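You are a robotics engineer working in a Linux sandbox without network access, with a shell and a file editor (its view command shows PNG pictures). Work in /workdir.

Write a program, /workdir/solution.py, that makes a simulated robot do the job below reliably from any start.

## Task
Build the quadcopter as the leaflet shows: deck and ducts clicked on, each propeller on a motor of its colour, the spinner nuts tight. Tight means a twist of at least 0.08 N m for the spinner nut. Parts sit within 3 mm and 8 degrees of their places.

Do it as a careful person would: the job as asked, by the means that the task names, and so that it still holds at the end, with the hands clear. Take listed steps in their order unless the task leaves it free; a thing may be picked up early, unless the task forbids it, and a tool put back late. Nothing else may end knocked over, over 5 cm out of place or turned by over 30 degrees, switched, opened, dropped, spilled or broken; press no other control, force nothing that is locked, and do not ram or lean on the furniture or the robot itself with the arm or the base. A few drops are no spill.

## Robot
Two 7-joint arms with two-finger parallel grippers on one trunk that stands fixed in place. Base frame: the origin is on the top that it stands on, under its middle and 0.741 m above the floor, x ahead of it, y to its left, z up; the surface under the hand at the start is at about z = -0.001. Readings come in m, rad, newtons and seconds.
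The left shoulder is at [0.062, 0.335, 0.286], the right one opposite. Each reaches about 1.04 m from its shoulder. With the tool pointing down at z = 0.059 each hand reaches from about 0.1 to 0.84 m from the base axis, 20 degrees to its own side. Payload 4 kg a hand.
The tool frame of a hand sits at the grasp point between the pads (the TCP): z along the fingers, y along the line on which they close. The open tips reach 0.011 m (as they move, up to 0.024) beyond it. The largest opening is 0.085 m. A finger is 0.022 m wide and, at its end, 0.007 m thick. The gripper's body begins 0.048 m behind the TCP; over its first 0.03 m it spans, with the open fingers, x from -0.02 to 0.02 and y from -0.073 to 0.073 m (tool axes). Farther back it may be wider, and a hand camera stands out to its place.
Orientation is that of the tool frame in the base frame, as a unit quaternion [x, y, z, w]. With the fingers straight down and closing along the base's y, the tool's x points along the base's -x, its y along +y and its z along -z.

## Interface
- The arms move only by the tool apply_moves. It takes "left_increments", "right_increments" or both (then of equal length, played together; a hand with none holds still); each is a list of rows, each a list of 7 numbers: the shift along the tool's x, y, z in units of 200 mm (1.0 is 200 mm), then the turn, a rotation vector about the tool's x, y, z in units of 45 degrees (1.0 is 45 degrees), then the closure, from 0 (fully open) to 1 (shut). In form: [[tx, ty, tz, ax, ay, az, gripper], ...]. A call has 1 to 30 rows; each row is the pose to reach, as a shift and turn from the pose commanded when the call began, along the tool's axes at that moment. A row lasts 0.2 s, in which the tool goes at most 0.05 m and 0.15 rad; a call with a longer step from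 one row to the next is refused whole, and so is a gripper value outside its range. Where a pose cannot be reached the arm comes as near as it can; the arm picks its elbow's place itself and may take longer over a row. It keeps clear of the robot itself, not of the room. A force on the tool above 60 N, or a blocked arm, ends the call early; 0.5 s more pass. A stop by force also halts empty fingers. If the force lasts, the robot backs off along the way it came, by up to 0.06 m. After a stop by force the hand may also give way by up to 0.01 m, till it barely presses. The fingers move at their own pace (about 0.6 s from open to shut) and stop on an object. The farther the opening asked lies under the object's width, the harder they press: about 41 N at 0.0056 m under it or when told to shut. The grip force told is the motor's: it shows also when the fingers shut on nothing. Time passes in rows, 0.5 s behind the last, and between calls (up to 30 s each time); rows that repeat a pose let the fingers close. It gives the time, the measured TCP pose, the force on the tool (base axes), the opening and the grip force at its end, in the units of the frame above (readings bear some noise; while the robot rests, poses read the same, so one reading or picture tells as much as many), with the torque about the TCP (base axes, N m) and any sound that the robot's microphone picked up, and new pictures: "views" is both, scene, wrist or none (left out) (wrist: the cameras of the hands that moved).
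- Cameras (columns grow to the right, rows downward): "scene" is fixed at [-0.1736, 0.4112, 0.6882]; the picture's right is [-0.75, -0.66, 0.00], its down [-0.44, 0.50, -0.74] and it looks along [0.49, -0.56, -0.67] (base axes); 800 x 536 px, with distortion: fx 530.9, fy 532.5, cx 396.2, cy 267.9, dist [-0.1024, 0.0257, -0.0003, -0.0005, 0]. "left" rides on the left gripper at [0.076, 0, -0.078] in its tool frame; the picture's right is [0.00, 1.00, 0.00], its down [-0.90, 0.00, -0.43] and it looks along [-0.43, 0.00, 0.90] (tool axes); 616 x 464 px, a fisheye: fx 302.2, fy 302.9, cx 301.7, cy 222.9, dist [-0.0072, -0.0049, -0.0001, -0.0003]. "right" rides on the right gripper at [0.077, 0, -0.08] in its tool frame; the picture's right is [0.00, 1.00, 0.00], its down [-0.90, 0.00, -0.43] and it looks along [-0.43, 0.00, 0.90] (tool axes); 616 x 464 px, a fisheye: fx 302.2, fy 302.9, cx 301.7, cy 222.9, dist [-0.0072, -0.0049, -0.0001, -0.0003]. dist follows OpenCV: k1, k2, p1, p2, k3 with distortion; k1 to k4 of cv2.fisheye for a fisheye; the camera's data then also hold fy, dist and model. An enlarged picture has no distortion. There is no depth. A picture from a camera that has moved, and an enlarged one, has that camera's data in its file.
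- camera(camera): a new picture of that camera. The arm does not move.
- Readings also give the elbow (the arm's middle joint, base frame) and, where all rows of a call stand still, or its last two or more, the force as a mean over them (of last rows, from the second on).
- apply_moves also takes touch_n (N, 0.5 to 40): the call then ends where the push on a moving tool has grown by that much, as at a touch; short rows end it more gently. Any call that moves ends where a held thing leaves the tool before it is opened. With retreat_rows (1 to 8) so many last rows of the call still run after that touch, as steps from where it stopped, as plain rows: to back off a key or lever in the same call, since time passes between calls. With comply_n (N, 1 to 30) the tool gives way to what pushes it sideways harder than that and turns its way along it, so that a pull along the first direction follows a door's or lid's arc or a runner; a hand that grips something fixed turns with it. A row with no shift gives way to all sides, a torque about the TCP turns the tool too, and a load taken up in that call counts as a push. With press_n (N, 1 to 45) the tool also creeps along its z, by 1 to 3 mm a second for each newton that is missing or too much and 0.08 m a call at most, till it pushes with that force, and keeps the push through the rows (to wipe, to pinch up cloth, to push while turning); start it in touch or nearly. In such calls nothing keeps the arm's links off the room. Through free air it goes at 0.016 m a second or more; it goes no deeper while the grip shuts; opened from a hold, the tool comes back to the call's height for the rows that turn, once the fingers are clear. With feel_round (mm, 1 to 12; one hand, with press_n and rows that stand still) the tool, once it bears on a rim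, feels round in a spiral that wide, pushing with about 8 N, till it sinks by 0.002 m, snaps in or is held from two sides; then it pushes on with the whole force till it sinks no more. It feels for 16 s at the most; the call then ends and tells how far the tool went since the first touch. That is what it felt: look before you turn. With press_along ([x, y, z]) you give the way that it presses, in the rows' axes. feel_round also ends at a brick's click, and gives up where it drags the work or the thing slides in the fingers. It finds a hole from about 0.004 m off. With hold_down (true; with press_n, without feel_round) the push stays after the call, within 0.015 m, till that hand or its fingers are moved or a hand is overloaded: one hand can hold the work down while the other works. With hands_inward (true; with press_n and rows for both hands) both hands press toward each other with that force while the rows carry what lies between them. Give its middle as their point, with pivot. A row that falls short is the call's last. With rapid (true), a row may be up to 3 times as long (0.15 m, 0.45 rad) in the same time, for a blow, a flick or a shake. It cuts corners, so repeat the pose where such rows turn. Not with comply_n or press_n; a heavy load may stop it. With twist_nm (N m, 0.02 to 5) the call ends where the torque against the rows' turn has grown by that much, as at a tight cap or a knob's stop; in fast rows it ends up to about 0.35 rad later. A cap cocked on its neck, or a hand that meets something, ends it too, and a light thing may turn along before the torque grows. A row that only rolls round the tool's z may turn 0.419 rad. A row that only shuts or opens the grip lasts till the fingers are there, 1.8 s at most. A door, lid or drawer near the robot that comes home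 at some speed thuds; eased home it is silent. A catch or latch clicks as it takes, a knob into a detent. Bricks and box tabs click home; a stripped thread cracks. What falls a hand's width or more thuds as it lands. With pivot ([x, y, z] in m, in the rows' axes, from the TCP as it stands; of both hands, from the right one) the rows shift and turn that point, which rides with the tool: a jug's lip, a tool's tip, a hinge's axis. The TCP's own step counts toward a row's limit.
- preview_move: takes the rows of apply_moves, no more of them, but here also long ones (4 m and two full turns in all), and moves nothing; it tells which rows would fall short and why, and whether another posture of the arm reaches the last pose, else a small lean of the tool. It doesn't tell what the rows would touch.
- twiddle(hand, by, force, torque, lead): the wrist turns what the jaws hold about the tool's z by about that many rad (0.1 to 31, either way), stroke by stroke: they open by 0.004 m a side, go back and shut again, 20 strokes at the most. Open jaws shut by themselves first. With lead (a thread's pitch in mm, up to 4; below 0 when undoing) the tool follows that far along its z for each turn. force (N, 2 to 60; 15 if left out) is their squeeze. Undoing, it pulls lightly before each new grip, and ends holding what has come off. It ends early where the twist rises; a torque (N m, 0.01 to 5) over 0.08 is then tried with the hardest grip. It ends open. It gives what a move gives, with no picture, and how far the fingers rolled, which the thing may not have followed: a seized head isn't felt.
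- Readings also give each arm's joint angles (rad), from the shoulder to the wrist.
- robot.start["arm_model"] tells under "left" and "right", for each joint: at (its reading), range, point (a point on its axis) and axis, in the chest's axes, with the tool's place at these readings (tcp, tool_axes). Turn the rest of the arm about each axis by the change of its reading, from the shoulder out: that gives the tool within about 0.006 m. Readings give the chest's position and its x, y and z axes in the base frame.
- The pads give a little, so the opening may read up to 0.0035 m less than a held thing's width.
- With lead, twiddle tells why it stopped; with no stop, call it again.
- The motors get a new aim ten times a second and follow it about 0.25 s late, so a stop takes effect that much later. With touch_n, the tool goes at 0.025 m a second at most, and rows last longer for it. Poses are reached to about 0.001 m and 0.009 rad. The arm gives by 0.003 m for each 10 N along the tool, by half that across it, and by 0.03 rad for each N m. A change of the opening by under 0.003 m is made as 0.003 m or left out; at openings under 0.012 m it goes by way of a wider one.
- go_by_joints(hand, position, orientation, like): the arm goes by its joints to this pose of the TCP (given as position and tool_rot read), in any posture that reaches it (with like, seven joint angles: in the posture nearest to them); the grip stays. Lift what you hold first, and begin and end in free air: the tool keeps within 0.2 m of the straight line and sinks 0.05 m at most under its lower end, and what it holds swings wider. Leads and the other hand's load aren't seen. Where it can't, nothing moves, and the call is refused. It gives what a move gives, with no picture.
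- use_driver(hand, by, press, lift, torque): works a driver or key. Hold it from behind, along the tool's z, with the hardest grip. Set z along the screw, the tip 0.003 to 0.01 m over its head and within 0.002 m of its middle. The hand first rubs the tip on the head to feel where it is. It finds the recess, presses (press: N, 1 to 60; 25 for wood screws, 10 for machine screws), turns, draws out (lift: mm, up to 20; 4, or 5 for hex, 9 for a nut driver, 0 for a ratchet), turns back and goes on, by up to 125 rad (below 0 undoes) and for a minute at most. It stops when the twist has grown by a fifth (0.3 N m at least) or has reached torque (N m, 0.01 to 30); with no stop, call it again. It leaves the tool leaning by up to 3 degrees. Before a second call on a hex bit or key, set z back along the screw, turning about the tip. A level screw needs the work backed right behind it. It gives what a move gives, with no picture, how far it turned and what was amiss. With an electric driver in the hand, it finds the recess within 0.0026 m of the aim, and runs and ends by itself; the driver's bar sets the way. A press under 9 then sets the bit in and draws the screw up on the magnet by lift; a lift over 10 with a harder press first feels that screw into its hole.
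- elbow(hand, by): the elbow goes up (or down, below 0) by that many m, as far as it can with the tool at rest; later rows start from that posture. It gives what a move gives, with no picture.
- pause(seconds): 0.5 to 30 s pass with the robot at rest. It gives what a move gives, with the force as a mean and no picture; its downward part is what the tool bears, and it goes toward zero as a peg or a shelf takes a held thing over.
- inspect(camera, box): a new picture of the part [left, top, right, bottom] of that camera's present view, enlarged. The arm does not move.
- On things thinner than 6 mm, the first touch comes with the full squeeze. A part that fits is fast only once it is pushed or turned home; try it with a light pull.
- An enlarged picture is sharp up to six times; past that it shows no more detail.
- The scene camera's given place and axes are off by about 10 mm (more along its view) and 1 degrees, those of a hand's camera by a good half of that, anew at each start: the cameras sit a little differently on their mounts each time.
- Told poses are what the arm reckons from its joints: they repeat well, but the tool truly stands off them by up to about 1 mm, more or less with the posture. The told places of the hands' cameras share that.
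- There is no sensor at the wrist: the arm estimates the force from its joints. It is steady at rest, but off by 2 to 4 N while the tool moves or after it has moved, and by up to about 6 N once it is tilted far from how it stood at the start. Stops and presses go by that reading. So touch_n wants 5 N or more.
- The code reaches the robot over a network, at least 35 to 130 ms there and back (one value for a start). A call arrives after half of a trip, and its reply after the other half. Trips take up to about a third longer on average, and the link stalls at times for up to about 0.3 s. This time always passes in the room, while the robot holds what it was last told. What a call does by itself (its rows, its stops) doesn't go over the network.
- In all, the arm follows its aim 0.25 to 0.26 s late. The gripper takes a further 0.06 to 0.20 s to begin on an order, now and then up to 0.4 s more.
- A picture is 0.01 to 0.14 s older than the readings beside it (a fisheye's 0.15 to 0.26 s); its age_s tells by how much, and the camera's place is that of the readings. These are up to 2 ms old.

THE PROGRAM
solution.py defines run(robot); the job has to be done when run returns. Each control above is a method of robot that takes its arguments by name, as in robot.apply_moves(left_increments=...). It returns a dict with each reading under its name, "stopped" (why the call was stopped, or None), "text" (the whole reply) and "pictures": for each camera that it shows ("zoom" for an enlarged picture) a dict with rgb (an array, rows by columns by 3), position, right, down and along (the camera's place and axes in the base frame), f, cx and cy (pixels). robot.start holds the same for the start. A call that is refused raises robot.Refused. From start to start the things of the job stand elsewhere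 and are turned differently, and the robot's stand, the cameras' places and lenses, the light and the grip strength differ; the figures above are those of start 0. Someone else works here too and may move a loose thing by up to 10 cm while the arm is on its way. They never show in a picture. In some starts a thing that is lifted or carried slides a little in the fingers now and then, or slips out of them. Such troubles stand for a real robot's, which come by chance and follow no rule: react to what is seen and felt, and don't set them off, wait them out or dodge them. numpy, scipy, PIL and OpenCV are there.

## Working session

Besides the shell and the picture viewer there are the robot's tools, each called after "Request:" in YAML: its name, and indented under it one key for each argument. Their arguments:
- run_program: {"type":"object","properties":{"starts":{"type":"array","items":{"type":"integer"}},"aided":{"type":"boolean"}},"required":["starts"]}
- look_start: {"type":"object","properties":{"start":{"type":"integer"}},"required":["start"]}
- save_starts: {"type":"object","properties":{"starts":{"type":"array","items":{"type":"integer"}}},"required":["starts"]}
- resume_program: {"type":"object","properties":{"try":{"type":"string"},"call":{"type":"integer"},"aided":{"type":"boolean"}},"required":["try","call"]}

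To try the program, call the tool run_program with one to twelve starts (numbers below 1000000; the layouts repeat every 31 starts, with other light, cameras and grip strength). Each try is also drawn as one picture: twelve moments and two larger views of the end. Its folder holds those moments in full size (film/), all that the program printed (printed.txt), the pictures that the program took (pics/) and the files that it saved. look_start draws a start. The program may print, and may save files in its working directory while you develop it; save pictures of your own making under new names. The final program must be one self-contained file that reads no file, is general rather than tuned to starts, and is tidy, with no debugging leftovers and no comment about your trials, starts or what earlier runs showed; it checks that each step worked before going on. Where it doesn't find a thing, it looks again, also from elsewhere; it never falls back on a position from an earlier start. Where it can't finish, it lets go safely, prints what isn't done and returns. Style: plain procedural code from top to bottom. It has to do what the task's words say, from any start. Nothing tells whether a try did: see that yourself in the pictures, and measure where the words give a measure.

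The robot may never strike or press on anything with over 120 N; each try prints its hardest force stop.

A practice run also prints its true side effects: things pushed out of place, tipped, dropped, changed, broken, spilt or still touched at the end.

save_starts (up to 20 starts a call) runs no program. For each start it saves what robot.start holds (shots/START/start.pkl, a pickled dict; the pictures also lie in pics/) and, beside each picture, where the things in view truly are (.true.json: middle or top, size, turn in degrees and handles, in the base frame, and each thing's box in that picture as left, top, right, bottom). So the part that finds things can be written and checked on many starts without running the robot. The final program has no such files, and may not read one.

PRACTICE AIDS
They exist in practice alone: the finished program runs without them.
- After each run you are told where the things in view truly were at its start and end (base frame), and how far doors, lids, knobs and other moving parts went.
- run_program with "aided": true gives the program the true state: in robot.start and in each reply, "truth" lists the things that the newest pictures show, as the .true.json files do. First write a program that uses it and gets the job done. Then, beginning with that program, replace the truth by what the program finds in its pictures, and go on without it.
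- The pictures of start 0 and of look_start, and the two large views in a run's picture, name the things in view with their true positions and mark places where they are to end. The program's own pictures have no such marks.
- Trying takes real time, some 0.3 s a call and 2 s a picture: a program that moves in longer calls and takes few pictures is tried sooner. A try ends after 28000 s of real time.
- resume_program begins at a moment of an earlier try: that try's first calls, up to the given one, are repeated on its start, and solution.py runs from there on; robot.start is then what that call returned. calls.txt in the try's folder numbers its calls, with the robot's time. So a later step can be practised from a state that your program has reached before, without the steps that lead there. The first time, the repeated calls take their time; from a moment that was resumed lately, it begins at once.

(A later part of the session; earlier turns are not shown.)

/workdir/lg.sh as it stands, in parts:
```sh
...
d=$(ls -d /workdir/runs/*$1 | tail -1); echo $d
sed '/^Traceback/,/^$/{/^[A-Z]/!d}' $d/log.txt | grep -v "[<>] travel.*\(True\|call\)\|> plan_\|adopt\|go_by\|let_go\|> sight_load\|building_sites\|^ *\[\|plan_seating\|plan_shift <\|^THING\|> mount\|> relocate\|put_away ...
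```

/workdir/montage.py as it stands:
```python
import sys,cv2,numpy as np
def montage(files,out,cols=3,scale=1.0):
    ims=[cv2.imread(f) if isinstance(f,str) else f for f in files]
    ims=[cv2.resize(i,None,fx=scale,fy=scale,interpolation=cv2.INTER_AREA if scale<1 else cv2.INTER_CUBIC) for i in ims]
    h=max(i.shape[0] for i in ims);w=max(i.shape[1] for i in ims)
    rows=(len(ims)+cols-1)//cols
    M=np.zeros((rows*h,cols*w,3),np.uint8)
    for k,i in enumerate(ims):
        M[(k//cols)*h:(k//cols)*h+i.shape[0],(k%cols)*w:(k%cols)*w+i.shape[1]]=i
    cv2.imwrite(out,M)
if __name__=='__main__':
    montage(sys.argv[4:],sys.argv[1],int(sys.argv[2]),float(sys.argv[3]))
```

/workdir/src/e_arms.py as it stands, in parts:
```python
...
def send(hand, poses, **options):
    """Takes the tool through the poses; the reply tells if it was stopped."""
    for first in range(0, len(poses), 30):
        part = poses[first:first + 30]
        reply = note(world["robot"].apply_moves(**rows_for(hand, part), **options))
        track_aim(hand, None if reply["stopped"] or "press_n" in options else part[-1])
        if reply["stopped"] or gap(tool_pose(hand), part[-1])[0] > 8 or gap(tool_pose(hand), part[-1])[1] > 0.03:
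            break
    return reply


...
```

View /workdir/tmp/m.png

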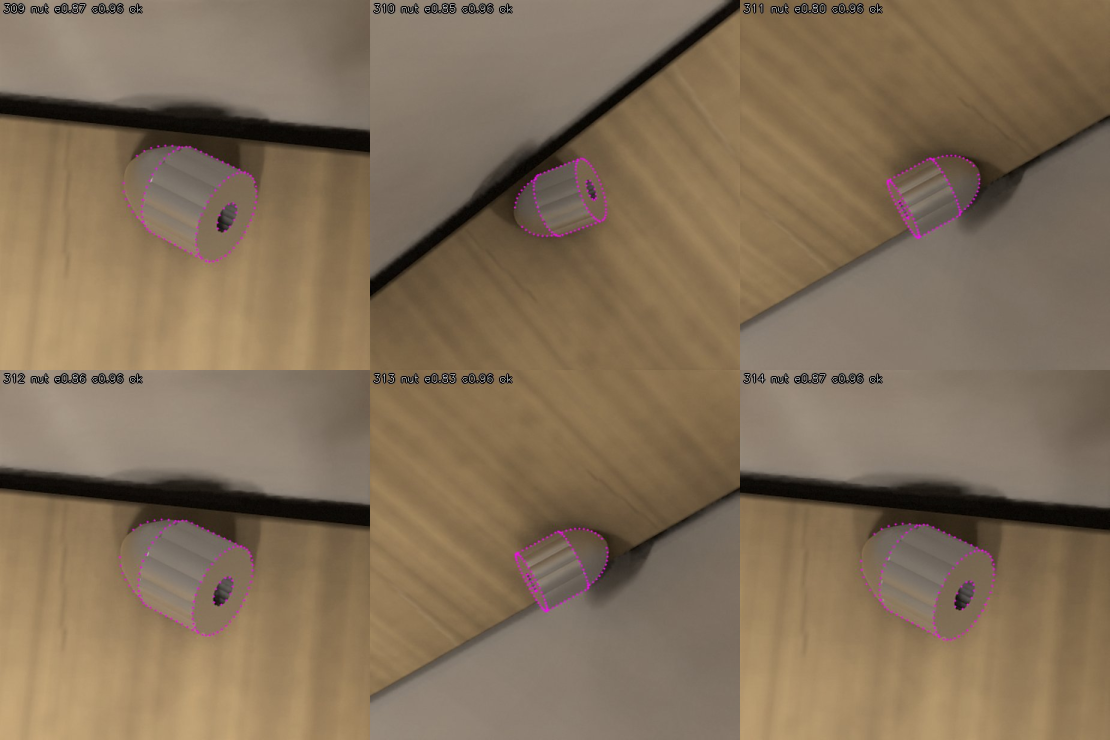

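```bash
cd /workdir && (sed -n '1121,1140p;1435,1446p;1459,1470p;1480,1497p;1507,1530p' runs/036_start21/log.txt) | grep -v "travel\|put_away" | sed 's/apply_moves //; s/; the commanded pose.*//; s/the force on the tool changed by as much as was asked/touch/; s/  */ /g' | cut -c1-240; sed -n 150,170p src/c_parts.py
```

```text
> relocate <nut loose [ 337.3 -463.68 5.73] yaw -6.8 tilt 90.0> <plan right w23.2 o39.2 cost 7.14 hold [-19.94 9.47 6.96] yaw 59.1 tilt 82.6 target [245.79 14.84 6.34] yaw -66.8 tilt 90.0> [call 594 t 1124.2]
 > take_hold <nut loose [ 337.3 -463.68 5.73] yaw -6.8 tilt 90.0> <plan right w23.2 o39.2 cost 7.14 hold [-19.94 9.47 6.96] yaw 59.1 tilt 82.6 target [245.79 14.84 6.34] yaw -66.8 tilt 90.0> [call 594 t 1124.2]
 fit 226 nut e0.76 c0.97 ok [ 337.99 -463.26 5.85] yaw -6.9 tilt 90.0 moved [0.69 0.41 0.13]
 fit 227 nut e0.81 c0.97 ok [ 337.72 -462.72 5.85] yaw -6.9 tilt 90.0 moved [-0.28 0.54 0.13]
 #602 {'touch_n': 7} pos [ 345.4 -452. 26.8] F [-1.9, 5.5, 4.1] M [-0.12, 0.01, 0.09] open 0.0395 0.4 []
 < take_hold True (10.3s)
 > lift right [call 603 t 1145.8]
 #604 {} pos [ 345.4 -453. 55.8] F [-1.3, 0.9, -1.3] M [-0.23, -0.07, -0.27] open 0.0039 0.0 STOP ['stopped in row 9 (right hand): the held thing left the tool
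 > let_go right lost back=0 [call 604 t 1148.4]
 < let_go None (0.7s)
 < lift False (3.4s)
< relocate False (13.7s)
==== ADVANCE ['nut', 'nut', 'nut'] call 605
> find_lost [call 605 t 1149.5]
 > look_round <nut lost [ 337.78 -464.33 31.95] yaw -6.7 tilt 90.2> [call 605 t 1149.5]
 > look_at [ 348.41 -465.58 -1.82] 230 -1.0777428838117173 [call 605 t 1149.5]
> relocate <nut loose [ 312.99 -469.51 5.73] yaw -10.3 tilt 90.0> <plan right w23.2 o39.2 cost 7.59 hold [-19.74 15.15 9.5 ] yaw 70.0 tilt 90.0 target [239.93 1.4 6.34] yaw 19.7 tilt 90.0> [call 756 t 1768.6]
 > take_hold <nut loose [ 312.99 -469.51 5.73] yaw -10.3 tilt 90.0> <plan right w23.2 o39.2 cost 7.59 hold [-19.74 15.15 9.5 ] yaw 70.0 tilt 90.0 target [239.93 1.4 6.34] yaw 19.7 tilt 90.0> [call 756 t 1768.6]
 fit 266 nut e0.69 c0.97 ok [ 313.16 -468.88 5.75] yaw -10.2 tilt 90.0 moved [0.17 0.63 0.03]
 fit 267 nut e0.74 c0.97 ok [ 313.6 -468.79 5.8 ] yaw -10.1 tilt 90.0 moved [0.44 0.08 0.08]
 #764 {'touch_n': 7} pos [ 326.1 -452.6 27.2] F [-0.7, 2.1, 2.2] M [-0.05, 0.25, -0.01] open 0.0393 0.1 STOP ["stopped in row 13 (right hand): touch
 < take_hold False (13.7s)
< relocate False (13.7s)
> make_room [{'kind': 'nut', 'pose': array([[ -0. , 0.18, 0.98, 313.6 ],
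> relocate <nut loose [ 313.6 -468.79 5.8 ] yaw -10.1 tilt 90.0> <plan right w23.2 o39.2 cost 8.76 hold [-19.74 15.55 9.5 ] yaw 70.0 tilt 90.0 target [239.94 1.37 6.34] yaw 19.9 tilt 90.0> [call 765 t 1797.0]
 > take_hold <nut loose [ 313.6 -468.79 5.8 ] yaw -10.1 tilt 90.0> <plan right w23.2 o39.2 cost 8.76 hold [-19.74 15.55 9.5 ] yaw 70.0 tilt 90.0 target [239.94 1.37 6.34] yaw 19.9 tilt 90.0> [call 765 t 1797.0]
 fit 268 nut e0.70 c0.97 ok [ 313.38 -468.64 5.68] yaw -10.1 tilt 90.0 moved [-0.22 0.15 -0.04]
 fit 269 nut e0.79 c0.97 ok [ 313.56 -468.87 5.8 ] yaw -10.1 tilt 90.0 moved [ 0.18 -0.23 0.07]
 #772 {'touch_n': 7} pos [ 325.9 -452.8 27.4] F [0.7, 2.3, 2.0] M [-0.2, 0.31, -0.15] open 0.0393 0.0 STOP ["stopped in row 13 (right hand): touch
 < take_hold False (8.4s)
< relocate False (8.4s)
==== ADVANCE ['nut'] call 773
> relocate <nut loose [ 313.56 -468.87 5.8 ] yaw -10.1 tilt 90.0> <plan left w23.2 o39.2 cost 9.38 hold [-19.94 13.72 5.82] yaw 59.1 tilt 82.6 target [260.54 3.13 6.34] yaw 169.9 tilt 90.0> [call 773 t 1810.2]
 > take_hold <nut loose [ 313.56 -468.87 5.8 ] yaw -10.1 tilt 90.0> <plan left w23.2 o39.2 cost 9.38 hold [-19.94 13.72 5.82] yaw 59.1 tilt 82.6 target [260.54 3.13 6.34] yaw 169.9 tilt 90.0> [call 773 t 1810.2]
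 SWING right delta [ 0.26 -0.14 0.02 -1.05 -0.42 0.74 -1.16] max 1.16 time 4.1 joint err 0.122 pose err [0.41 0. ]
 fit 270 nut e0.77 c0.97 ok [ 313.86 -467.58 6.99] yaw -10.7 tilt 90.0 moved [0.45 1.42 0.04]
 fit 271 nut e0.85 c0.97 ok [ 314.2 -467.76 6.92] yaw -10.6 tilt 90.0 moved [ 0.34 -0.18 -0.03]
 #785 {'touch_n': 7} pos [ 322.5 -455.3 26.4] F [-2.8, 1.7, 0.5] M [0.13, -0.43, 0.42] open 0.0387 0.1 []
 #786 {} pos [ 322.8 -455.5 37.6] F [-2.5, 0.7, -0.7] M [0.05, -0.42, 0.12] open 0.0013 0.9 STOP ['stopped in row 1 (left hand): the held thing left the tool
 > let_go left loose 16.000000000000004 [call 786 t 1839.7]
 < let_go None (1.5s)
 < take_hold False (17.4s)
< relocate False (17.4s)
==== ADVANCE ['nut'] call 788
> relocate <nut loose [ 314.67 -467.81 6.94] yaw -10.7 tilt 89.7> <plan left w23.2 o39.2 cost 9.60 hold [-19.94 11.96 2.6 ] yaw 56.3 tilt 75.5 target [258.12 -1.97 6.34] yaw 139.3 tilt 90.0> [call 788 t 1843.2]
 > take_hold <nut loose [ 314.67 -467.81 6.94] yaw -10.7 tilt 89.7> <plan left w23.2 o39.2 cost 9.60 hold [-19.94 11.96 2.6 ] yaw 56.3 tilt 75.5 target [258.12 -1.97 6.34] yaw 139.3 tilt 90.0> [call 788 t 1843.2]
 fit 272 nut e0.25 c0.97 NO [ 318.27 -474.76 6.95] yaw 28.2 tilt 90.0 moved [ 0.37 -0.42 0. ]
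 fit 273 nut e0.72 c0.92 ok [ 319.63 -467.56 11.43] yaw -13.1 tilt 117.0 moved [ 0.06 -0. -0.08]
 recognise left nut [ 325.18 -469.79 6.99] True 1.5s
 < take_hold False (11.9s)
< relocate False (11.9s)
> make_room [{'kind': 'nut', 'pose': array([[ -0.44, 0.23, 0.87, 319.63],
 [ [call 793 t 1863.1]
< make_room False (0.0s)
==== ADVANCE ['nut'] call 793
> building_sites 0 [call 793 t 1863.1]
< building_sites [array([[ -0.6 , 0.8 , -0. , 374.36],
 [ -0.8 , -0.6 , 0. , -99.48 (0.1s)
> plan_seating <nut loose [ 319.63 -467.56 11.43] yaw -13.1 tilt 117.0> [-68. 50. 36.] yaw 0.0 tilt 0.0 [call 793 t 1863.1]
< plan_seating None (0.0s)
> plan_shift <nut loose [ 319.63 -467.56 11.43] yaw -13.1 tilt 117.0> [0. 0. 0.] yaw 0.0 tilt 0.0 fn [call 793 t 1863.1]
< plan_shift None (0.0s)
> plan_shift <nut loose [ 319.63 -467.56 11.43] yaw -13.1 tilt 117.0> [-10.7 0. 8.15] yaw 0.0 tilt 90.0 fn [call 793 t 1863.1]
< plan_shift None (0.2s)
def grip(axis, width, centre, span, floor=None, ledge=False, up=Z):
    """Two opposite faces to hold: their middle, half extent (across, up), and the lowest place for the finger tips.

    The floor always counts where the part has a ledge there, and otherwise only when it is set into its seat.
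    A grip without a floor is for taking the part from its underside.
    """
    return {"axis": axis, "width": width, "centre": np.array(centre, float), "span": span, "floor": floor, "ledge": ledge,
            "up": up, "slack": 0.0}


def aslant(main, length, most=75):
    """Grips at an angle to a main one. They need a wider opening, and serve only to carry a part to a better place."""
    return [{**main, "axis": apply(turn(Z * a), main["axis"]), "slack": main["width"] * (np.cos(a) - 1) + length * abs(np.sin(a))}
            for a in np.r_[-most:0:15, 15:most + 1:15] * DEG]


def box_grips(sx, sy, *faces):
    return [grip(X, sx, *faces), grip(Y, sy, *faces), *aslant(grip(X, sx, *faces), sy)]


def nut_grips():
```

```bash
cd /workdir && cat > tmp/asl.py <<'E'
import glob,re
for f in sorted(glob.glob('runs/02[5-9]*/log.txt')+glob.glob('runs/03*/log.txt')+glob.glob('runs/04*/log.txt')):
    L=open(f).read().split('\n')
    for i,l in enumerate(L):
        m=re.match(r'\s*> relocate <nut loose (.*?)> <plan (\w+) w([\d.]+) .*hold (.*) target',l)
        if m and float(m[3])>16.4:
            j=next(k for k in range(i,len(L)) if '< relocate' in L[k] or k==len(L)-1)
            t='\n'.join(L[i:j+1])
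            print(f[5:-8],i+1,re.sub(' +',' ',m[1]),m[2],m[3][:4],re.sub(' +',' ',m[4]),'|',L[j].strip()[11:16],'nohold' if '< take_hold False' in t else '', 'SLIP' if 'left the tool' in t else '')
E
python3 tmp/asl.py
```

```text
025_start14 430 [224.54 21.22 3.77] yaw -17.7 tilt 117.0 left 18.7 [-21.81 1.55 3.7 ] yaw 0.0 tilt 90.0 | False  
025_start14 446 [224.73 20.92 3.83] yaw -17.7 tilt 117.0 right 18.7 [-21.81 1.55 3.7 ] yaw 0.0 tilt 90.0 | False  
025_start14 464 [225. 22.31 3.57] yaw -17.8 tilt 117.0 right 18.7 [-19.93 1.87 2.53] yaw -5.4 tilt 70.7 | False  
025_start14 480 [224.23 22.3 3.7 ] yaw -17.8 tilt 117.0 right 18.7 [-20.64 2.04 1.89] yaw -2.6 tilt 80.3 | False  
025_start14 496 [224.41 22.19 3.72] yaw -17.8 tilt 117.0 right 18.7 [-18.11 2.67 -0.45] yaw -8.5 tilt 61.1 | False  
025_start14 512 [223.48 22.53 3.66] yaw -17.7 tilt 117.0 right 18.7 [-21.81 1.55 3.7 ] yaw 0.0 tilt 90.0 | False  
025_start14 528 [224.29 22.23 3.61] yaw -17.7 tilt 117.0 right 18.7 [-20.64 2.04 1.89] yaw -2.6 tilt 80.3 | False  
025_start2 230 [ 562.07 -359.32 2.34] yaw -171.5 tilt 90.0 right 18.7 [-19.44 -0.9 6.14] yaw 2.6 tilt 80.3 | False  SLIP
025_start20 372 [ 289.51 -481.81 4.29] yaw 151.4 tilt 90.0 left 23.2 [-17.29 -10.31 15.45] yaw 144.0 tilt 112.5 | False  
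025_start20 391 [ 289.45 -481.53 4.16] yaw 151.4 tilt 90.0 left 23.2 [-19.94 -6.07 13. ] yaw -56.3 tilt 104.5 | False  
025_start20 407 [ 289.43 -480.94 3.99] yaw 151.2 tilt 90.0 left 23.2 [-19.94 -6.07 13. ] yaw -56.3 tilt 104.5 | False  
025_start20 423 [ 289.41 -481.41 4.17] yaw 151.4 tilt 90.0 left 23.2 [-19.1 -7.7 13.95] yaw 134.1 tilt 108.7 | False  
025_start20 439 [ 289.57 -481.64 4.14] yaw 151.4 tilt 90.0 left 23.2 [-19.94 -6.07 13. ] yaw -56.3 tilt 104.5 | False  
025_start20 455 [ 289.58 -481.33 4.12] yaw 151.3 tilt 90.0 left 23.2 [-19.1 -7.7 13.95] yaw 134.1 tilt 108.7 | False  
025_start20 471 [ 289.77 -481.89 4.16] yaw 151.3 tilt 90.0 left 23.2 [-17.29 -10.31 15.45] yaw 144.0 tilt 112.5 | False  
025_start20 487 [ 289.75 -481.65 4.23] yaw 151.4 tilt 90.0 left 23.2 [-19.94 -6.07 13. ] yaw -56.3 tilt 104.5 | False  
025_start20 503 [ 289.56 -481.42 4.16] yaw 151.3 tilt 90.0 left 23.2 [-17.29 -11.5 12.58] yaw 141.0 tilt 101.4 | False  
025_start6 271 [ 543.93 -448.04 1.39] yaw 106.2 tilt 90.0 right 23.2 [-19.74 -7.15 9.5 ] yaw -70.0 tilt 90.0 | True   
025_start8 328 [ 666.73 -258.24 4.13] yaw -19.5 tilt 90.0 right 18.7 [-19.44 0.9 6.14] yaw -2.6 tilt 80.3 | True   
025_start9 222 [ 292.68 -367.75 -0.09] yaw -139.4 tilt 90.0 left 23.2 [-19.24 -2.98 7.78] yaw 101.5 tilt 85.0 | True   
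026_start32 1104 [ 76.08 -452.3 4.38] yaw -26.4 tilt 90.0 right 23.2 [-17.29 8.42 17.92] yaw -149.3 tilt 122.8 | False  
026_start32 1134 [ 323.92 -478.61 4.04] yaw -8.9 tilt 90.0 right 21.1 [-19.34 1.73 12.49] yaw -5.0 tilt 98.6 | True   
026_start32 1267 [ 74.88 -452.03 4.16] yaw -26.3 tilt 90.0 right 23.2 [-17.29 8.42 17.92] yaw -149.3 tilt 122.8 | False  
026_start34 1318 [ 696.88 -280.77 0.37] yaw -50.8 tilt 90.0 right 18.7 [-19.93 -1.87 2.53] yaw 5.4 tilt 70.7 | True   
026_start35 1358 [ 569.68 -708.61 2.41] yaw 24.7 tilt 90.0 right 23.2 [-19.74 6.91 11.35] yaw 69.4 tilt 95.1 | True   
026_start35 1482 [ 306.41 -686.91 2.4 ] yaw -69.3 tilt 90.0 right 18.7 [-20.21 -0. 9.5 ] yaw -0.0 tilt 90.0 | True   
026_start37 972 [ 542.9 -448.01 0.05] yaw 106.0 tilt 90.0 right 23.2 [-19.74 -7.15 9.5 ] yaw -70.0 tilt 90.0 | True   
026_start39 1173 [ 666.15 -258.99 3.62] yaw -19.7 tilt 90.0 right 18.7 [-19.44 0.9 6.14] yaw -2.6 tilt 80.3 | True   
026_start40 1090 [ 292.59 -367.88 -0.88] yaw -139.4 tilt 90.0 right 21.1 [-19.34 1.73 6.51] yaw -5.0 tilt 81.4 | True   
026_start41 1133 [ 528.21 -384.07 0.19] yaw -17.9 tilt 90.0 right 23.2 [-19.24 3.44 9.5 ] yaw 80.0 tilt 90.0 | False  SLIP
026_start42 1651 [ 225.78 -402.39 -1.18] yaw -160.2 tilt 90.0 right 18.7 [-19.93 1.87 2.53] yaw -5.4 tilt 70.7 | True   
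026_start42 1924 [ 525.46 -679.12 -1.16] yaw -0.8 tilt 90.0 right 23.2 [-19.74 7.15 9.5 ] yaw 70.0 tilt 90.0 | True   
031_start36 1192 [ 161.49 -273.22 8.21] yaw -53.6 tilt 90.0 left 23.2 [-19.24 2.43 11.93] yaw 76.0 tilt 97.1 | False  SLIP
031_start38 1414 [ 456.12 -841.4 -2.47] yaw -7.5 tilt 90.0 right 23.2 [-19.24 2.98 7.78] yaw 78.5 tilt 85.0 | True   
031_start43 1207 [ 226.64 -489.6 0.49] yaw -62.7 tilt 90.0 right 23.2 [-19.24 2.43 11.93] yaw 76.0 tilt 97.1 | True   
031_start43 1328 [ 390.38 -605.75 0.48] yaw -8.8 tilt 90.0 right 23.2 [-19.94 11.01 9.5 ] yaw 60.0 tilt 90.0 | True   
031_start46 1033 [ 515.57 -164.99 2.06] yaw -10.9 tilt 90.0 left 18.7 [-20.21 0. 9.5 ] yaw 0.0 tilt 90.0 | True   
031_start46 1288 [ 618.86 -278.98 2.04] yaw 48.7 tilt 90.0 right 18.7 [-20.21 0. 9.5 ] yaw 0.0 tilt 90.0 | True   
031_start47 1296 [ 651.18 -468.81 0.64] yaw -34.5 tilt 90.0 right 18.7 [-19.93 1.87 2.53] yaw -5.4 tilt 70.7 | True   
031_start48 1304 [ 385.94 -801.35 4.22] yaw -170.4 tilt 90.0 right 23.2 [-19.74 -5.06 4.44] yaw -62.8 tilt 76.0 | False  
031_start48 1463 [ 458.59 -146.49 8.71] yaw -177.3 tilt 117.0 right 18.7 [-19.93 -1.87 2.53] yaw 5.4 tilt 70.7 | True   
031_start49 1121 [ 452.11 -340.05 3.68] yaw -21.8 tilt 90.0 right 23.2 [-19.24 2.43 11.93] yaw 76.0 tilt 97.1 | False  
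031_start51 1191 [ 289.48 -481.69 5.72] yaw 151.6 tilt 90.0 left 23.2 [-19.94 -8.84 14.6 ] yaw -56.3 tilt 104.5 | False  SLIP
031_start73 996 [ 225.12 -402.7 3.28] yaw -160.4 tilt 90.0 right 18.7 [-19.93 1.87 2.53] yaw -5.4 tilt 70.7 | True   
031_start73 1408 [ 524. -680.52 3.25] yaw -0.9 tilt 90.0 right 23.2 [-19.94 9.86 6.86] yaw 59.1 tilt 82.6 | False  
031_start73 1429 [ 524.6 -679.55 3.25] yaw -1.1 tilt 90.0 right 23.2 [-19.74 6.91 7.65] yaw 69.4 tilt 84.9 | False  
031_start73 1453 [ 524.53 -679.71 3.37] yaw -1.1 tilt 90.0 right 23.2 [-19.74 7.15 9.5 ] yaw 70.0 tilt 90.0 | True   
031_start95 1093 [ 562.15 -358.46 6.08] yaw -171.5 tilt 90.0 right 18.7 [-19.44 -0.9 6.14] yaw 2.6 tilt 80.3 | True   
032_start31 385 [ 439.42 -114.96 2.61] yaw 71.6 tilt 90.0 left 23.2 [-20.01 0. 9.5 ] yaw -90.0 tilt 90.0 | False  
032_start32 4436 [ 74.59 -452.79 4.49] yaw -25.9 tilt 90.0 right 23.2 [-17.29 8.42 17.92] yaw -149.3 tilt 122.8 | False  
032_start32 4465 [ 324.09 -478.61 4.48] yaw -8.8 tilt 90.0 right 21.1 [-19.34 1.73 12.49] yaw -5.0 tilt 98.6 | False  
032_start39 635 [ 666.53 -258.78 5.01] yaw -19.5 tilt 90.0 right 18.7 [-19.44 0.9 6.14] yaw -2.6 tilt 80.3 | False  
032_start46 1389 [ 515.67 -164.87 2.93] yaw -11.0 tilt 90.0 left 18.7 [-20.21 0. 9.5 ] yaw 0.0 tilt 90.0 | True   
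033_start32 1723 [ 407.03 -173.13 4.71] yaw -129.0 tilt 90.9 right 23.2 [-21.61 -2.7 8.78] yaw 90.0 tilt 90.0 | True   
033_start32 1855 [ 75.96 -452.28 5.48] yaw -26.2 tilt 90.0 right 23.2 [-17.29 8.42 17.92] yaw -149.3 tilt 122.8 | True   
033_start35 541 [ 293.45 -382.76 1.98] yaw 130.4 tilt 90.0 right 18.7 [-19.44 -0.9 6.14] yaw 2.6 tilt 80.3 | True   
033_start36 1934 [ 162.01 -272.93 8.57] yaw -53.3 tilt 90.0 left 21.1 [-19.34 1.73 12.49] yaw -5.0 tilt 98.6 | True   
033_start39 2568 [ 666.02 -258.25 4.86] yaw -19.3 tilt 90.0 right 18.7 [-19.44 0.9 6.14] yaw -2.6 tilt 80.3 | True   
033_start41 1420 [409.51 97.74 3.69] yaw -37.1 tilt 117.2 right 18.7 [-20.64 -2.04 1.89] yaw 2.6 tilt 80.3 | True   
033_start50 1376 [ 526.34 -136.8 2.22] yaw 124.7 tilt 90.0 right 23.2 [-20.01 0. 9.5 ] yaw -90.0 tilt 90.0 | False nohold 
033_start50 1487 [ 538.45 -120.64 6.78] yaw 128.4 tilt 117.0 right 18.7 [-21.81 1.55 3.7 ] yaw 0.0 tilt 90.0 | False  
035_start50 146 [ 526.34 -136.8 2.22] yaw 124.7 tilt 90.0 right 23.2 [-20.01 0. 9.5 ] yaw -90.0 tilt 90.0 | False nohold 
035_start50 251 [ 538.45 -120.64 6.78] yaw 128.4 tilt 117.0 left 21.1 [-24.43 1.73 12.49] yaw -139.1 tilt 115.7 | False nohold 
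035_start50 295 [ 537.58 -121.4 7.06] yaw 128.9 tilt 116.9 left 21.1 [-22.83 2.93 4.43] yaw 40.9 tilt 64.3 | False nohold 
035_start50 348 [ 550.63 -128.33 5.35] yaw 147.7 tilt 103.3 left 23.2 [-24.14 -0.32 9.18] yaw -117.2 tilt 104.0 | False nohold 
035_start50 751 [ 551.12 -128.88 4.37] yaw 147.9 tilt 99.6 left 23.2 [-24.34 1.28 10.78] yaw -129.2 tilt 110.7 | False nohold 
036_start21 1121 [ 337.3 -463.68 5.73] yaw -6.8 tilt 90.0 right 23.2 [-19.94 9.47 6.96] yaw 59.1 tilt 82.6 | False  SLIP
036_start21 1435 [ 312.99 -469.51 5.73] yaw -10.3 tilt 90.0 right 23.2 [-19.74 15.15 9.5 ] yaw 70.0 tilt 90.0 | False nohold 
036_start21 1459 [ 313.6 -468.79 5.8 ] yaw -10.1 tilt 90.0 right 23.2 [-19.74 15.55 9.5 ] yaw 70.0 tilt 90.0 | False nohold 
036_start21 1480 [ 313.56 -468.87 5.8 ] yaw -10.1 tilt 90.0 left 23.2 [-19.94 13.72 5.82] yaw 59.1 tilt 82.6 | False nohold SLIP
036_start21 1507 [ 314.67 -467.81 6.94] yaw -10.7 tilt 89.7 left 23.2 [-19.94 11.96 2.6 ] yaw 56.3 tilt 75.5 | False nohold 
036_start22 1428 [ 520.74 -296.89 -0.46] yaw -44.6 tilt 90.0 right 23.2 [-20.01 -0. 9.5 ] yaw 90.0 tilt 90.0 | True   
036_start23 1246 [ 677.39 -471.55 3.64] yaw -43.9 tilt 90.0 right 18.7 [-19.44 -0.9 6.14] yaw 2.6 tilt 80.3 | True   
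036_start26 1276 [ 531.75 -403.99 5.84] yaw 27.1 tilt 90.0 right 18.7 [-19.44 0.9 12.86] yaw -2.6 tilt 99.7 | True   
036_start27 1094 [ 680.37 -344.3 3.99] yaw -134.2 tilt 90.0 right 23.2 [-19.24 -3.32 8.61] yaw -79.7 tilt 87.4 | True   
036_start28 1283 [ 635.93 -369.66 6.19] yaw 139.2 tilt 90.0 right 18.7 [-19.93 -2.8 19.95] yaw 5.4 tilt 109.3 | True   
036_start29 1331 [ 56.52 -473.37 7.1 ] yaw -82.6 tilt 90.0 right 23.2 [-19.94 -6.77 11.31] yaw 120.9 tilt 97.4 | False nohold 
036_start29 1353 [ 58.01 -472.46 7.21] yaw -83.5 tilt 90.0 right 23.2 [-19.94 6.07 13. ] yaw 56.3 tilt 104.5 | False nohold 
036_start29 1375 [ 56.79 -472.88 7.27] yaw -83.3 tilt 90.0 right 23.2 [-19.1 8.98 11.9 ] yaw 49.0 tilt 99.6 | True   
036_start30 1335 [ 429.01 -362.11 4.03] yaw -4.3 tilt 90.0 right 21.1 [-19.34 1.73 12.49] yaw -5.0 tilt 98.6 | True   
036_start67 1337 [ 61.62 -403.04 3.21] yaw -4.5 tilt 90.0 right 18.7 [-15.11 -3.03 20.82] yaw 171.5 tilt 146.8 | False  
```

```bash
cd /workdir
python3 montage.py tmp/m.png 3 0.6 runs/036_start25/f004.jpg runs/036_start25/f026.jpg runs/036_start25/f001.jpg runs/036_start25/f003.jpg runs/036_start25/f023.jpg runs/036_start25/f024.jpg; cat src/d_vision.py; sed -n 1,135p src/c_parts.py | grep -n "def camera_model" -A22; cat off.py
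```

```text
# ---------------------------------------------------------------- pictures

def project(view, points):
    local = (points - view["pose"][:3, 3]) @ view["pose"][:3, :3]
    x, y, z = local[..., 0], local[..., 1], local[..., 2]
    if view.get("model") == "fisheye":
        r = np.hypot(x, y) + 1e-9
        theta = np.arctan2(r, z)
        scale = theta * np.polyval([*view["dist"][::-1], 1], np.minimum(theta, 1.5) ** 2) / r
    else:
        scale = 1 / np.maximum(z, 1e-3)
    return np.stack([view["cx"] + view["f"] * x * scale, view["cy"] + view.get("fy", view["f"]) * y * scale], -1)


def in_picture(view, pixels, margin=0):
    rows, columns = view["rgb"].shape[:2]
    return ((pixels >= margin) & (pixels <= np.array([columns, rows]) - 1 - margin)).all(-1)


def sample(image, pixels):
    """The image at a two-dimensional array of pixels."""
    return cv2.remap(image, np.clip(pixels, -9, 9999).astype(np.float32), None, cv2.INTER_LINEAR,
                     borderMode=cv2.BORDER_REPLICATE)


def edge_offsets(view, points, normals, reach):
    """How far along its normal each contour sample finds an edge, and how clear that edge is (0 to 1)."""
    rays = points - view["pose"][:3, 3]
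    pixel = np.median(np.linalg.norm(rays, axis=1)) / view["f"]
    step = max(0.7 * pixel, reach / 12)
    count = int(np.ceil(reach / step)) + 3
    offsets = np.arange(-count, count + 1) * step
    image = cv2.GaussianBlur(view["rgb"].astype(np.float32), (0, 0), max(0.8, 0.7 * step / pixel))
    line = points[:, None] + offsets[None, :, None] * normals[:, None]
    along = np.cross(normals, unit(rays))[:, None]
    profile = sum(sample(image, project(view, line + k * along)) for k in (-0.3, 0, 0.3)) / 3 + 14
    change = (profile[:, 2:] - profile[:, :-2]) / ndimage.uniform_filter1d(profile, 15, axis=1)[:, 1:-1]
    light = change.mean(2, keepdims=True)
    strength = np.sqrt(light[..., 0] ** 2 + 3 * ((change - light) ** 2).sum(2))
    before, middle, after, offsets = strength[:, :-2], strength[:, 1:-1], strength[:, 2:], offsets[2:-2]
    clear = middle ** 2 / (middle ** 2 + 0.06 ** 2) * (middle > before) * (middle >= after)
    best = np.arange(len(points)), (clear * np.sqrt(middle) * np.exp(-(offsets / reach) ** 2)).argmax(1)
    fine = 0.5 * (before - after)[best] / np.minimum((before + after - 2 * middle)[best], -1e-6)
    return offsets[best[1]] + step * np.clip(fine, -0.5, 0.5), clear[best]


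def chroma(rgb):
    level = np.log(cv2.GaussianBlur(rgb.astype(np.float32), (0, 0), 0.9) + 4)
    return level[..., [0, 2]] - level[..., [1]]


def colour_mask(view, colour):
    if "masks" not in view:
        a, b = np.moveaxis(chroma(view["rgb"]) - np.float32(view["cast"]), 2, 0)
        hue, depth = (np.degrees(np.arctan2(-b, a)) + 60) % 360 - 60, np.hypot(a, b)
        warm, stray = 0.45 * a - 0.89 * b, np.abs(0.89 * a + 0.45 * b)
        lit = cv2.blur(view["rgb"].max(2), (3, 3)) > 16
        masks = {name: lit & (hue > low) & (hue < high) & (depth > least) for name, (low, high, least) in HUES.items()}
        masks["grey"] = (warm < 0.26) & (depth < 0.33)
        masks["wood"] = lit & (warm > 0.29) & (warm < 0.85) & (stray < 0.14)
        view["masks"] = {name: mask.astype(np.uint8) * 255 for name, mask in masks.items()}
    return view["masks"][colour]


def visible_patches(model, pose, view, others=()):
    """The places where a part should show its colour; a mirror shows that of the table where it looks down."""
    eye = view["pose"][:3, 3]
    points, normals = apply(pose, model["patches"][:, :3]), model["patches"][:, 3:6] @ pose[:3, :3].T
    rays = unit(eye - points)
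    facing = (rays * normals).sum(1)
    seen = (facing > 0.35) & (normals[:, 2] > -0.2) & in_picture(view, project(view, points))
    if model["mirror"]:
        seen &= 2 * facing * normals[:, 2] - rays[:, 2] > 0.3
    seen[seen] = ~hidden((points + 0.5 * normals)[seen], eye, [(model, pose), *others, *view["bodies"]])
    return points[seen], model["patches"][seen, 6].astype(int)


def colour_match(view, points, colours):
    """The share of the patches that show their colour, middling if there are none; points holds a row of places for each trial."""
    total = np.full(len(points), 0.3)
    for index in set(colours):
        total += sample(colour_mask(view, COLOURS[index]), project(view, points[:, colours == index])).sum(1) / 255
    return total / (len(colours) + 0.5)


def label_seen(model, pose, view, others):
    """1 if a part's top shows its printed label, -1 if it is blank or the underside shows paper, and else 0."""
    if model["label"] is None:
        return 0
    eye = view["pose"][:3, 3]
    facing = unit(eye - apply(pose, model["label"].mean((0, 1)) / 2)) @ pose[:3, 2]
    points = apply(pose, model["label"] * [1, 1, facing > 0])
    pixels = project(view, points)
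    seen = in_picture(view, pixels).ravel() & ~hidden(points.reshape(-1, 3), eye, [*others, *view["bodies"]])
    if abs(facing) < 0.4 or seen.mean() < 0.8:
        return 0
    if facing < 0:
        return -int(sample(colour_mask(view, "grey"), pixels).mean() > 127)
    light = sample(view["rgb"], pixels).max(2) + 4.0
    return 1 if np.percentile((light / ndimage.grey_closing(light, 7)).ravel()[seen], 10) < 0.8 else -1


def edge_directions(view, blur):
    """A picture of the edges' doubled direction, widened by blur pixels so that near misses still score."""
    level = cv2.GaussianBlur(np.log(view["rgb"].astype(np.float32) + 14), (0, 0), blur)
    light = level.mean(2, keepdims=True)
    level = 0.58 * light + 1.7 * (level - light)
    gx, gy = (cv2.Sobel(level, -1, *order) * (2.5 * blur / 8) for order in ((1, 0), (0, 1)))
    xx, yy, xy = (gx * gx).sum(2), (gy * gy).sum(2), (gx * gy).sum(2)
    peak = cv2.dilate(xx + yy, np.ones((2 * int(2 * blur) + 1,) * 2, np.uint8))
    return (np.stack([xx - yy, 2 * xy], -1) / (np.sqrt(peak * (xx + yy)) + 0.12 ** 2)[..., None]).astype(np.float32)


def search(model, guesses, view, reach, step, axes=(X, Y), others=(), keep=3, taken=()):
    """Slides each guess over a grid along two axes and returns the poses that suit the picture best.

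    Poses that would cover one of the taken places in the picture are left out.
    """
    pixel = np.linalg.norm(guesses[0][:3, 3] - view["pose"][:3, 3]) / view["f"]
    directions = edge_directions(view, max(1.0, 0.55 * step / pixel))
    ticks = np.arange(-np.ceil(reach / step), np.ceil(reach / step) + 1) * step
    grid = np.array([a * axes[0] + b * axes[1] for a in ticks for b in ticks if np.hypot(a, b) <= reach + step])[:, None]
    found = []
    for guess in guesses:
        points, normals = contours(model, guess, view, others)
        if len(points) < 12:
            continue
        stride = len(points) // 160 + 1
        points, normals = points[::stride], normals[::stride]
        nx, ny = unit(project(view, points + normals) - project(view, points)).T
        seen = sample(directions, project(view, points + grid))
        score = np.maximum(seen[..., 0] * (nx * nx - ny * ny) + seen[..., 1] * 2 * nx * ny, 0).mean(1)
        patches, colours = visible_patches(model, guess, view, others)
        score += 0.6 * colour_match(view, patches + grid, colours)
        for place in taken:
            score[np.linalg.norm(project(view, guess[:3, 3] + grid[:, 0]) - project(view, place), axis=1) * pixel < 7] = 0
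        found.append((score.max(), shift(*grid[score.argmax(), 0]) @ guess))
    best = []
    for _, pose in sorted(found, key=lambda entry: -entry[0]):
        if all(gap(pose, other)[0] > 4 or gap(pose, other)[1] > 20 * DEG for other in best):
            best.append(pose)
        if len(best) == keep:
            break
    return best


def fit(model, pose, view, spread, axes=HERE, others=(), reaches=(1.5, 0.9, 0.55, 0.35)):
    """Draws the model onto the edges in a picture. Spread is how far (mm, then degrees) it is expected to move.

    Returns the pose, the shares of the edges and of the colours that agree, and what the picture alone tells.
    """
    first = pose
    basis = np.kron(np.eye(2), axes[:3, :3])
    prior = basis @ np.diag((np.array(spread) * [1, 1, 1, DEG, DEG, DEG]) ** -2.0) @ basis.T
    for reach in reaches:
        points, normals = contours(model, pose, view, others)
        if len(points) < 12:
            return {"pose": first, "edges": 0.0, "colours": 0.0, "score": 0.0, "certainty": np.zeros((6, 6))}
        scale = max(reach, 2.2 * np.median(np.linalg.norm(points - view["pose"][:3, 3], axis=1)) / view["f"])
        offsets, clear = edge_offsets(view, points, normals, scale)
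        rows = np.hstack([normals, np.cross(points - pose[:3, 3], normals)])
        back = np.r_[first[:3, 3] - pose[:3, 3], rotvec_of(first @ inverse(pose))]
        motion = np.zeros(6)
        for softness in (1, 0.7, 0.5, 0.4, 0.4, 0.4):
            weights = clear / (1 + ((offsets - rows @ motion) / (softness * scale)) ** 2) ** 2 / (0.12 + 0.25 * scale) ** 2
            certainty = rows.T @ (rows * weights[:, None])
            motion = np.linalg.solve(certainty + prior, rows.T @ (weights * offsets) + prior @ back)
        pose = nudged(pose, motion)
    edges = np.mean((clear > 0.3) * np.exp(-((offsets - rows @ motion) / (0.8 * scale)) ** 2))
    patches, wanted = visible_patches(model, pose, view, others)
    colours, label = colour_match(view, patches[None], wanted)[0], label_seen(model, pose, view, others)
    return {"pose": pose, "edges": edges * (label >= 0), "colours": colours, "certainty": certainty,
            "score": (edges * min(1.0, 0.3 + colours) + 0.15 * label) * (label >= 0)}


def best_fit(model, poses, view, spread, **more):
    fits = [fit(model, pose, view, spread, **more) for pose in poses]
    return max(fits, key=lambda result: result["score"], default={"score": 0.0, "edges": 0.0, "colours": 0.0})

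47:def camera_model():
48-    model = new_model()
49-    add_prism(model, HERE, 18.9, 16, 1, 0, 28, "yellow", fillet=1.0, pitch=1.5)
50-    add_round(model, shift(0, 0, 19) @ turn(X * PI / 2), 13.3, 8, 19, "grey", pitch=2)
51-    return finished(model)
52-
53-
54-def board_model():
55-    model = new_model()
56-    add_prism(model, HERE, 38, 38, 3.2, 0, 1.9, "board", pitch=2)
57-    add_solid(model, HERE, 21.5, 22, 0, 1.9, 6.7)
58-    add_loop(model, HERE, 21.8, 22, 0, 2.2, -1)
59-    for i, j in itertools.product((-1, 1), repeat=2):
60-        add_hole(model, shift(15.25 * i, 15.25 * j), 3.8, 1.9)
61-        for z in (4, 6, 8, 10, 12):
62-            add_limb(model, HERE, [10.3 * i, 10.6 * j, z], 0.45)
63-    for x in (-10, -6, -2, 2, 6, 10):
64-        add_solid(model, shift(x), 1.4, 22, 0, 6.7, 14.1)
65-        add_loop(model, shift(x), 1.4, 22, 0, 14.1, pitch=4.5)
66-        add_patch(model, shift(x), 14.1 * Z, Z, "grey")
67-        for y in (-7, 0, 7):
68-            add_patch(model, HERE, [x, y, 0], -Z, "board")
69-    return finished(model)
import pickle,glob,json,sys,time
exec(''.join(open(f).read() for f in sorted(glob.glob('/workdir/src/*.py'))))
class FakeRobot:
    class Refused(Exception):pass
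    def __init__(s,n): s.start=pickle.load(open(f'/workdir/shots/{n}/start.pkl','rb'))
NAMES = {'orange propeller': 'orange', 'small camera': 'camera', 'quadcopter frame': 'frame', 'spinner nut': 'nut', 'flight battery': 'battery',
          'flight board': 'board', 'propeller duct': 'duct', 'battery deck': 'deck', 'green propeller': 'green'}
np.set_printoptions(suppress=True, precision=2, linewidth=170)
def truth_pose(t):
    k = NAMES[t['name']]; c = 1000 * np.array(t['centre']); foot = 1000 * t['foot_top_z'][0]
    p = shift(c[0], c[1], foot) @ turn(Z * t['yaw'] * DEG)
    if k == 'nut' and t['tilt'] > 45: p = p @ KINDS['nut']['rests'][0]
    if k == 'camera': p = p @ shift(0, 5.5, 0)
    return k, p
def truth(n):
    out={}
    for f in glob.glob(f'/workdir/shots/{n}/pics/*.true.json'):
        for t in json.load(open(f))['things']: out[(t['name'],tuple(t['centre']))]=t
    return list(out.values())
def ps(p): return f"{p[:3,3]} yaw {yaw_of(p)/DEG:.1f} tilt {np.degrees(np.arccos(np.clip(p[2,2],-1,1))):.1f}"
```

View /workdir/tmp/m.png

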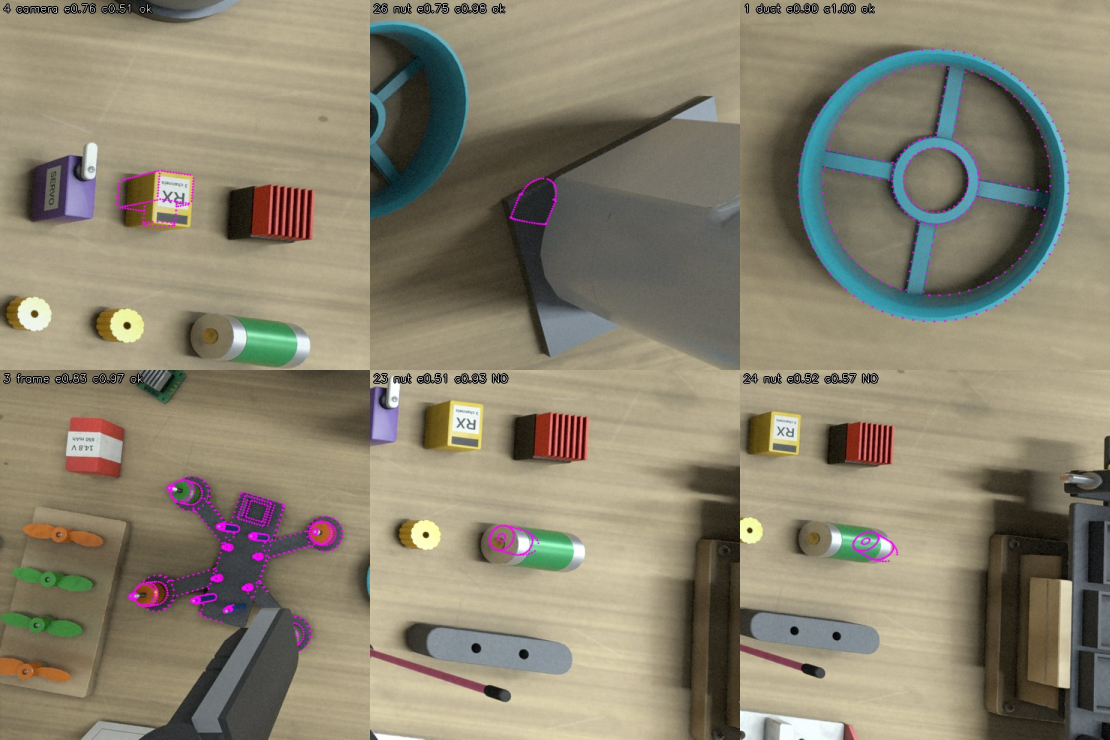

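Request:
look_start:
  start: 25

```text
time_s: 0.0
left_position: [0.5374, -0.0792, 0.3175]
left_tool_rot: [0.001, 1.0, 0.0, 0.001]
left_wrist_force: [0.0, 0.0, 0.0]
left_moment: [0.0, 0.0, 0.0]
left_opening: 0.085
left_grasp_force: 0.1
left_joint angles: [0.716, 0.871, 0.035, 0.473, -0.026, 1.796, 2.445]
left_elbow: [0.307, 0.123, 0.5571]
right_position: [0.4542, -0.5057, 0.3428]
right_tool_rot: [-0.001, 1.0, -0.001, 0.001]
right_wrist_force: [0.0, 0.0, 0.0]
right_moment: [0.0, 0.0, 0.0]
right_opening: 0.085
right_grasp_force: 0.2
right_joint angles: [0.112, 0.33, 0.768, 1.422, -0.229, 1.477, -2.491]
right_elbow: [0.2001, -0.321, 0.6831]
chest position: [-0.0001, -0.0, 0.2858]
chest axes: [[1.0, -0.0001, 0.0], [0.0001, 1.0, 0.0], [0.0, 0.0, 1.0]]
pictures: runs/037_start25/pics/000_scene.png, runs/037_start25/pics/000_right.png, runs/037_start25/pics/000_left.png
```

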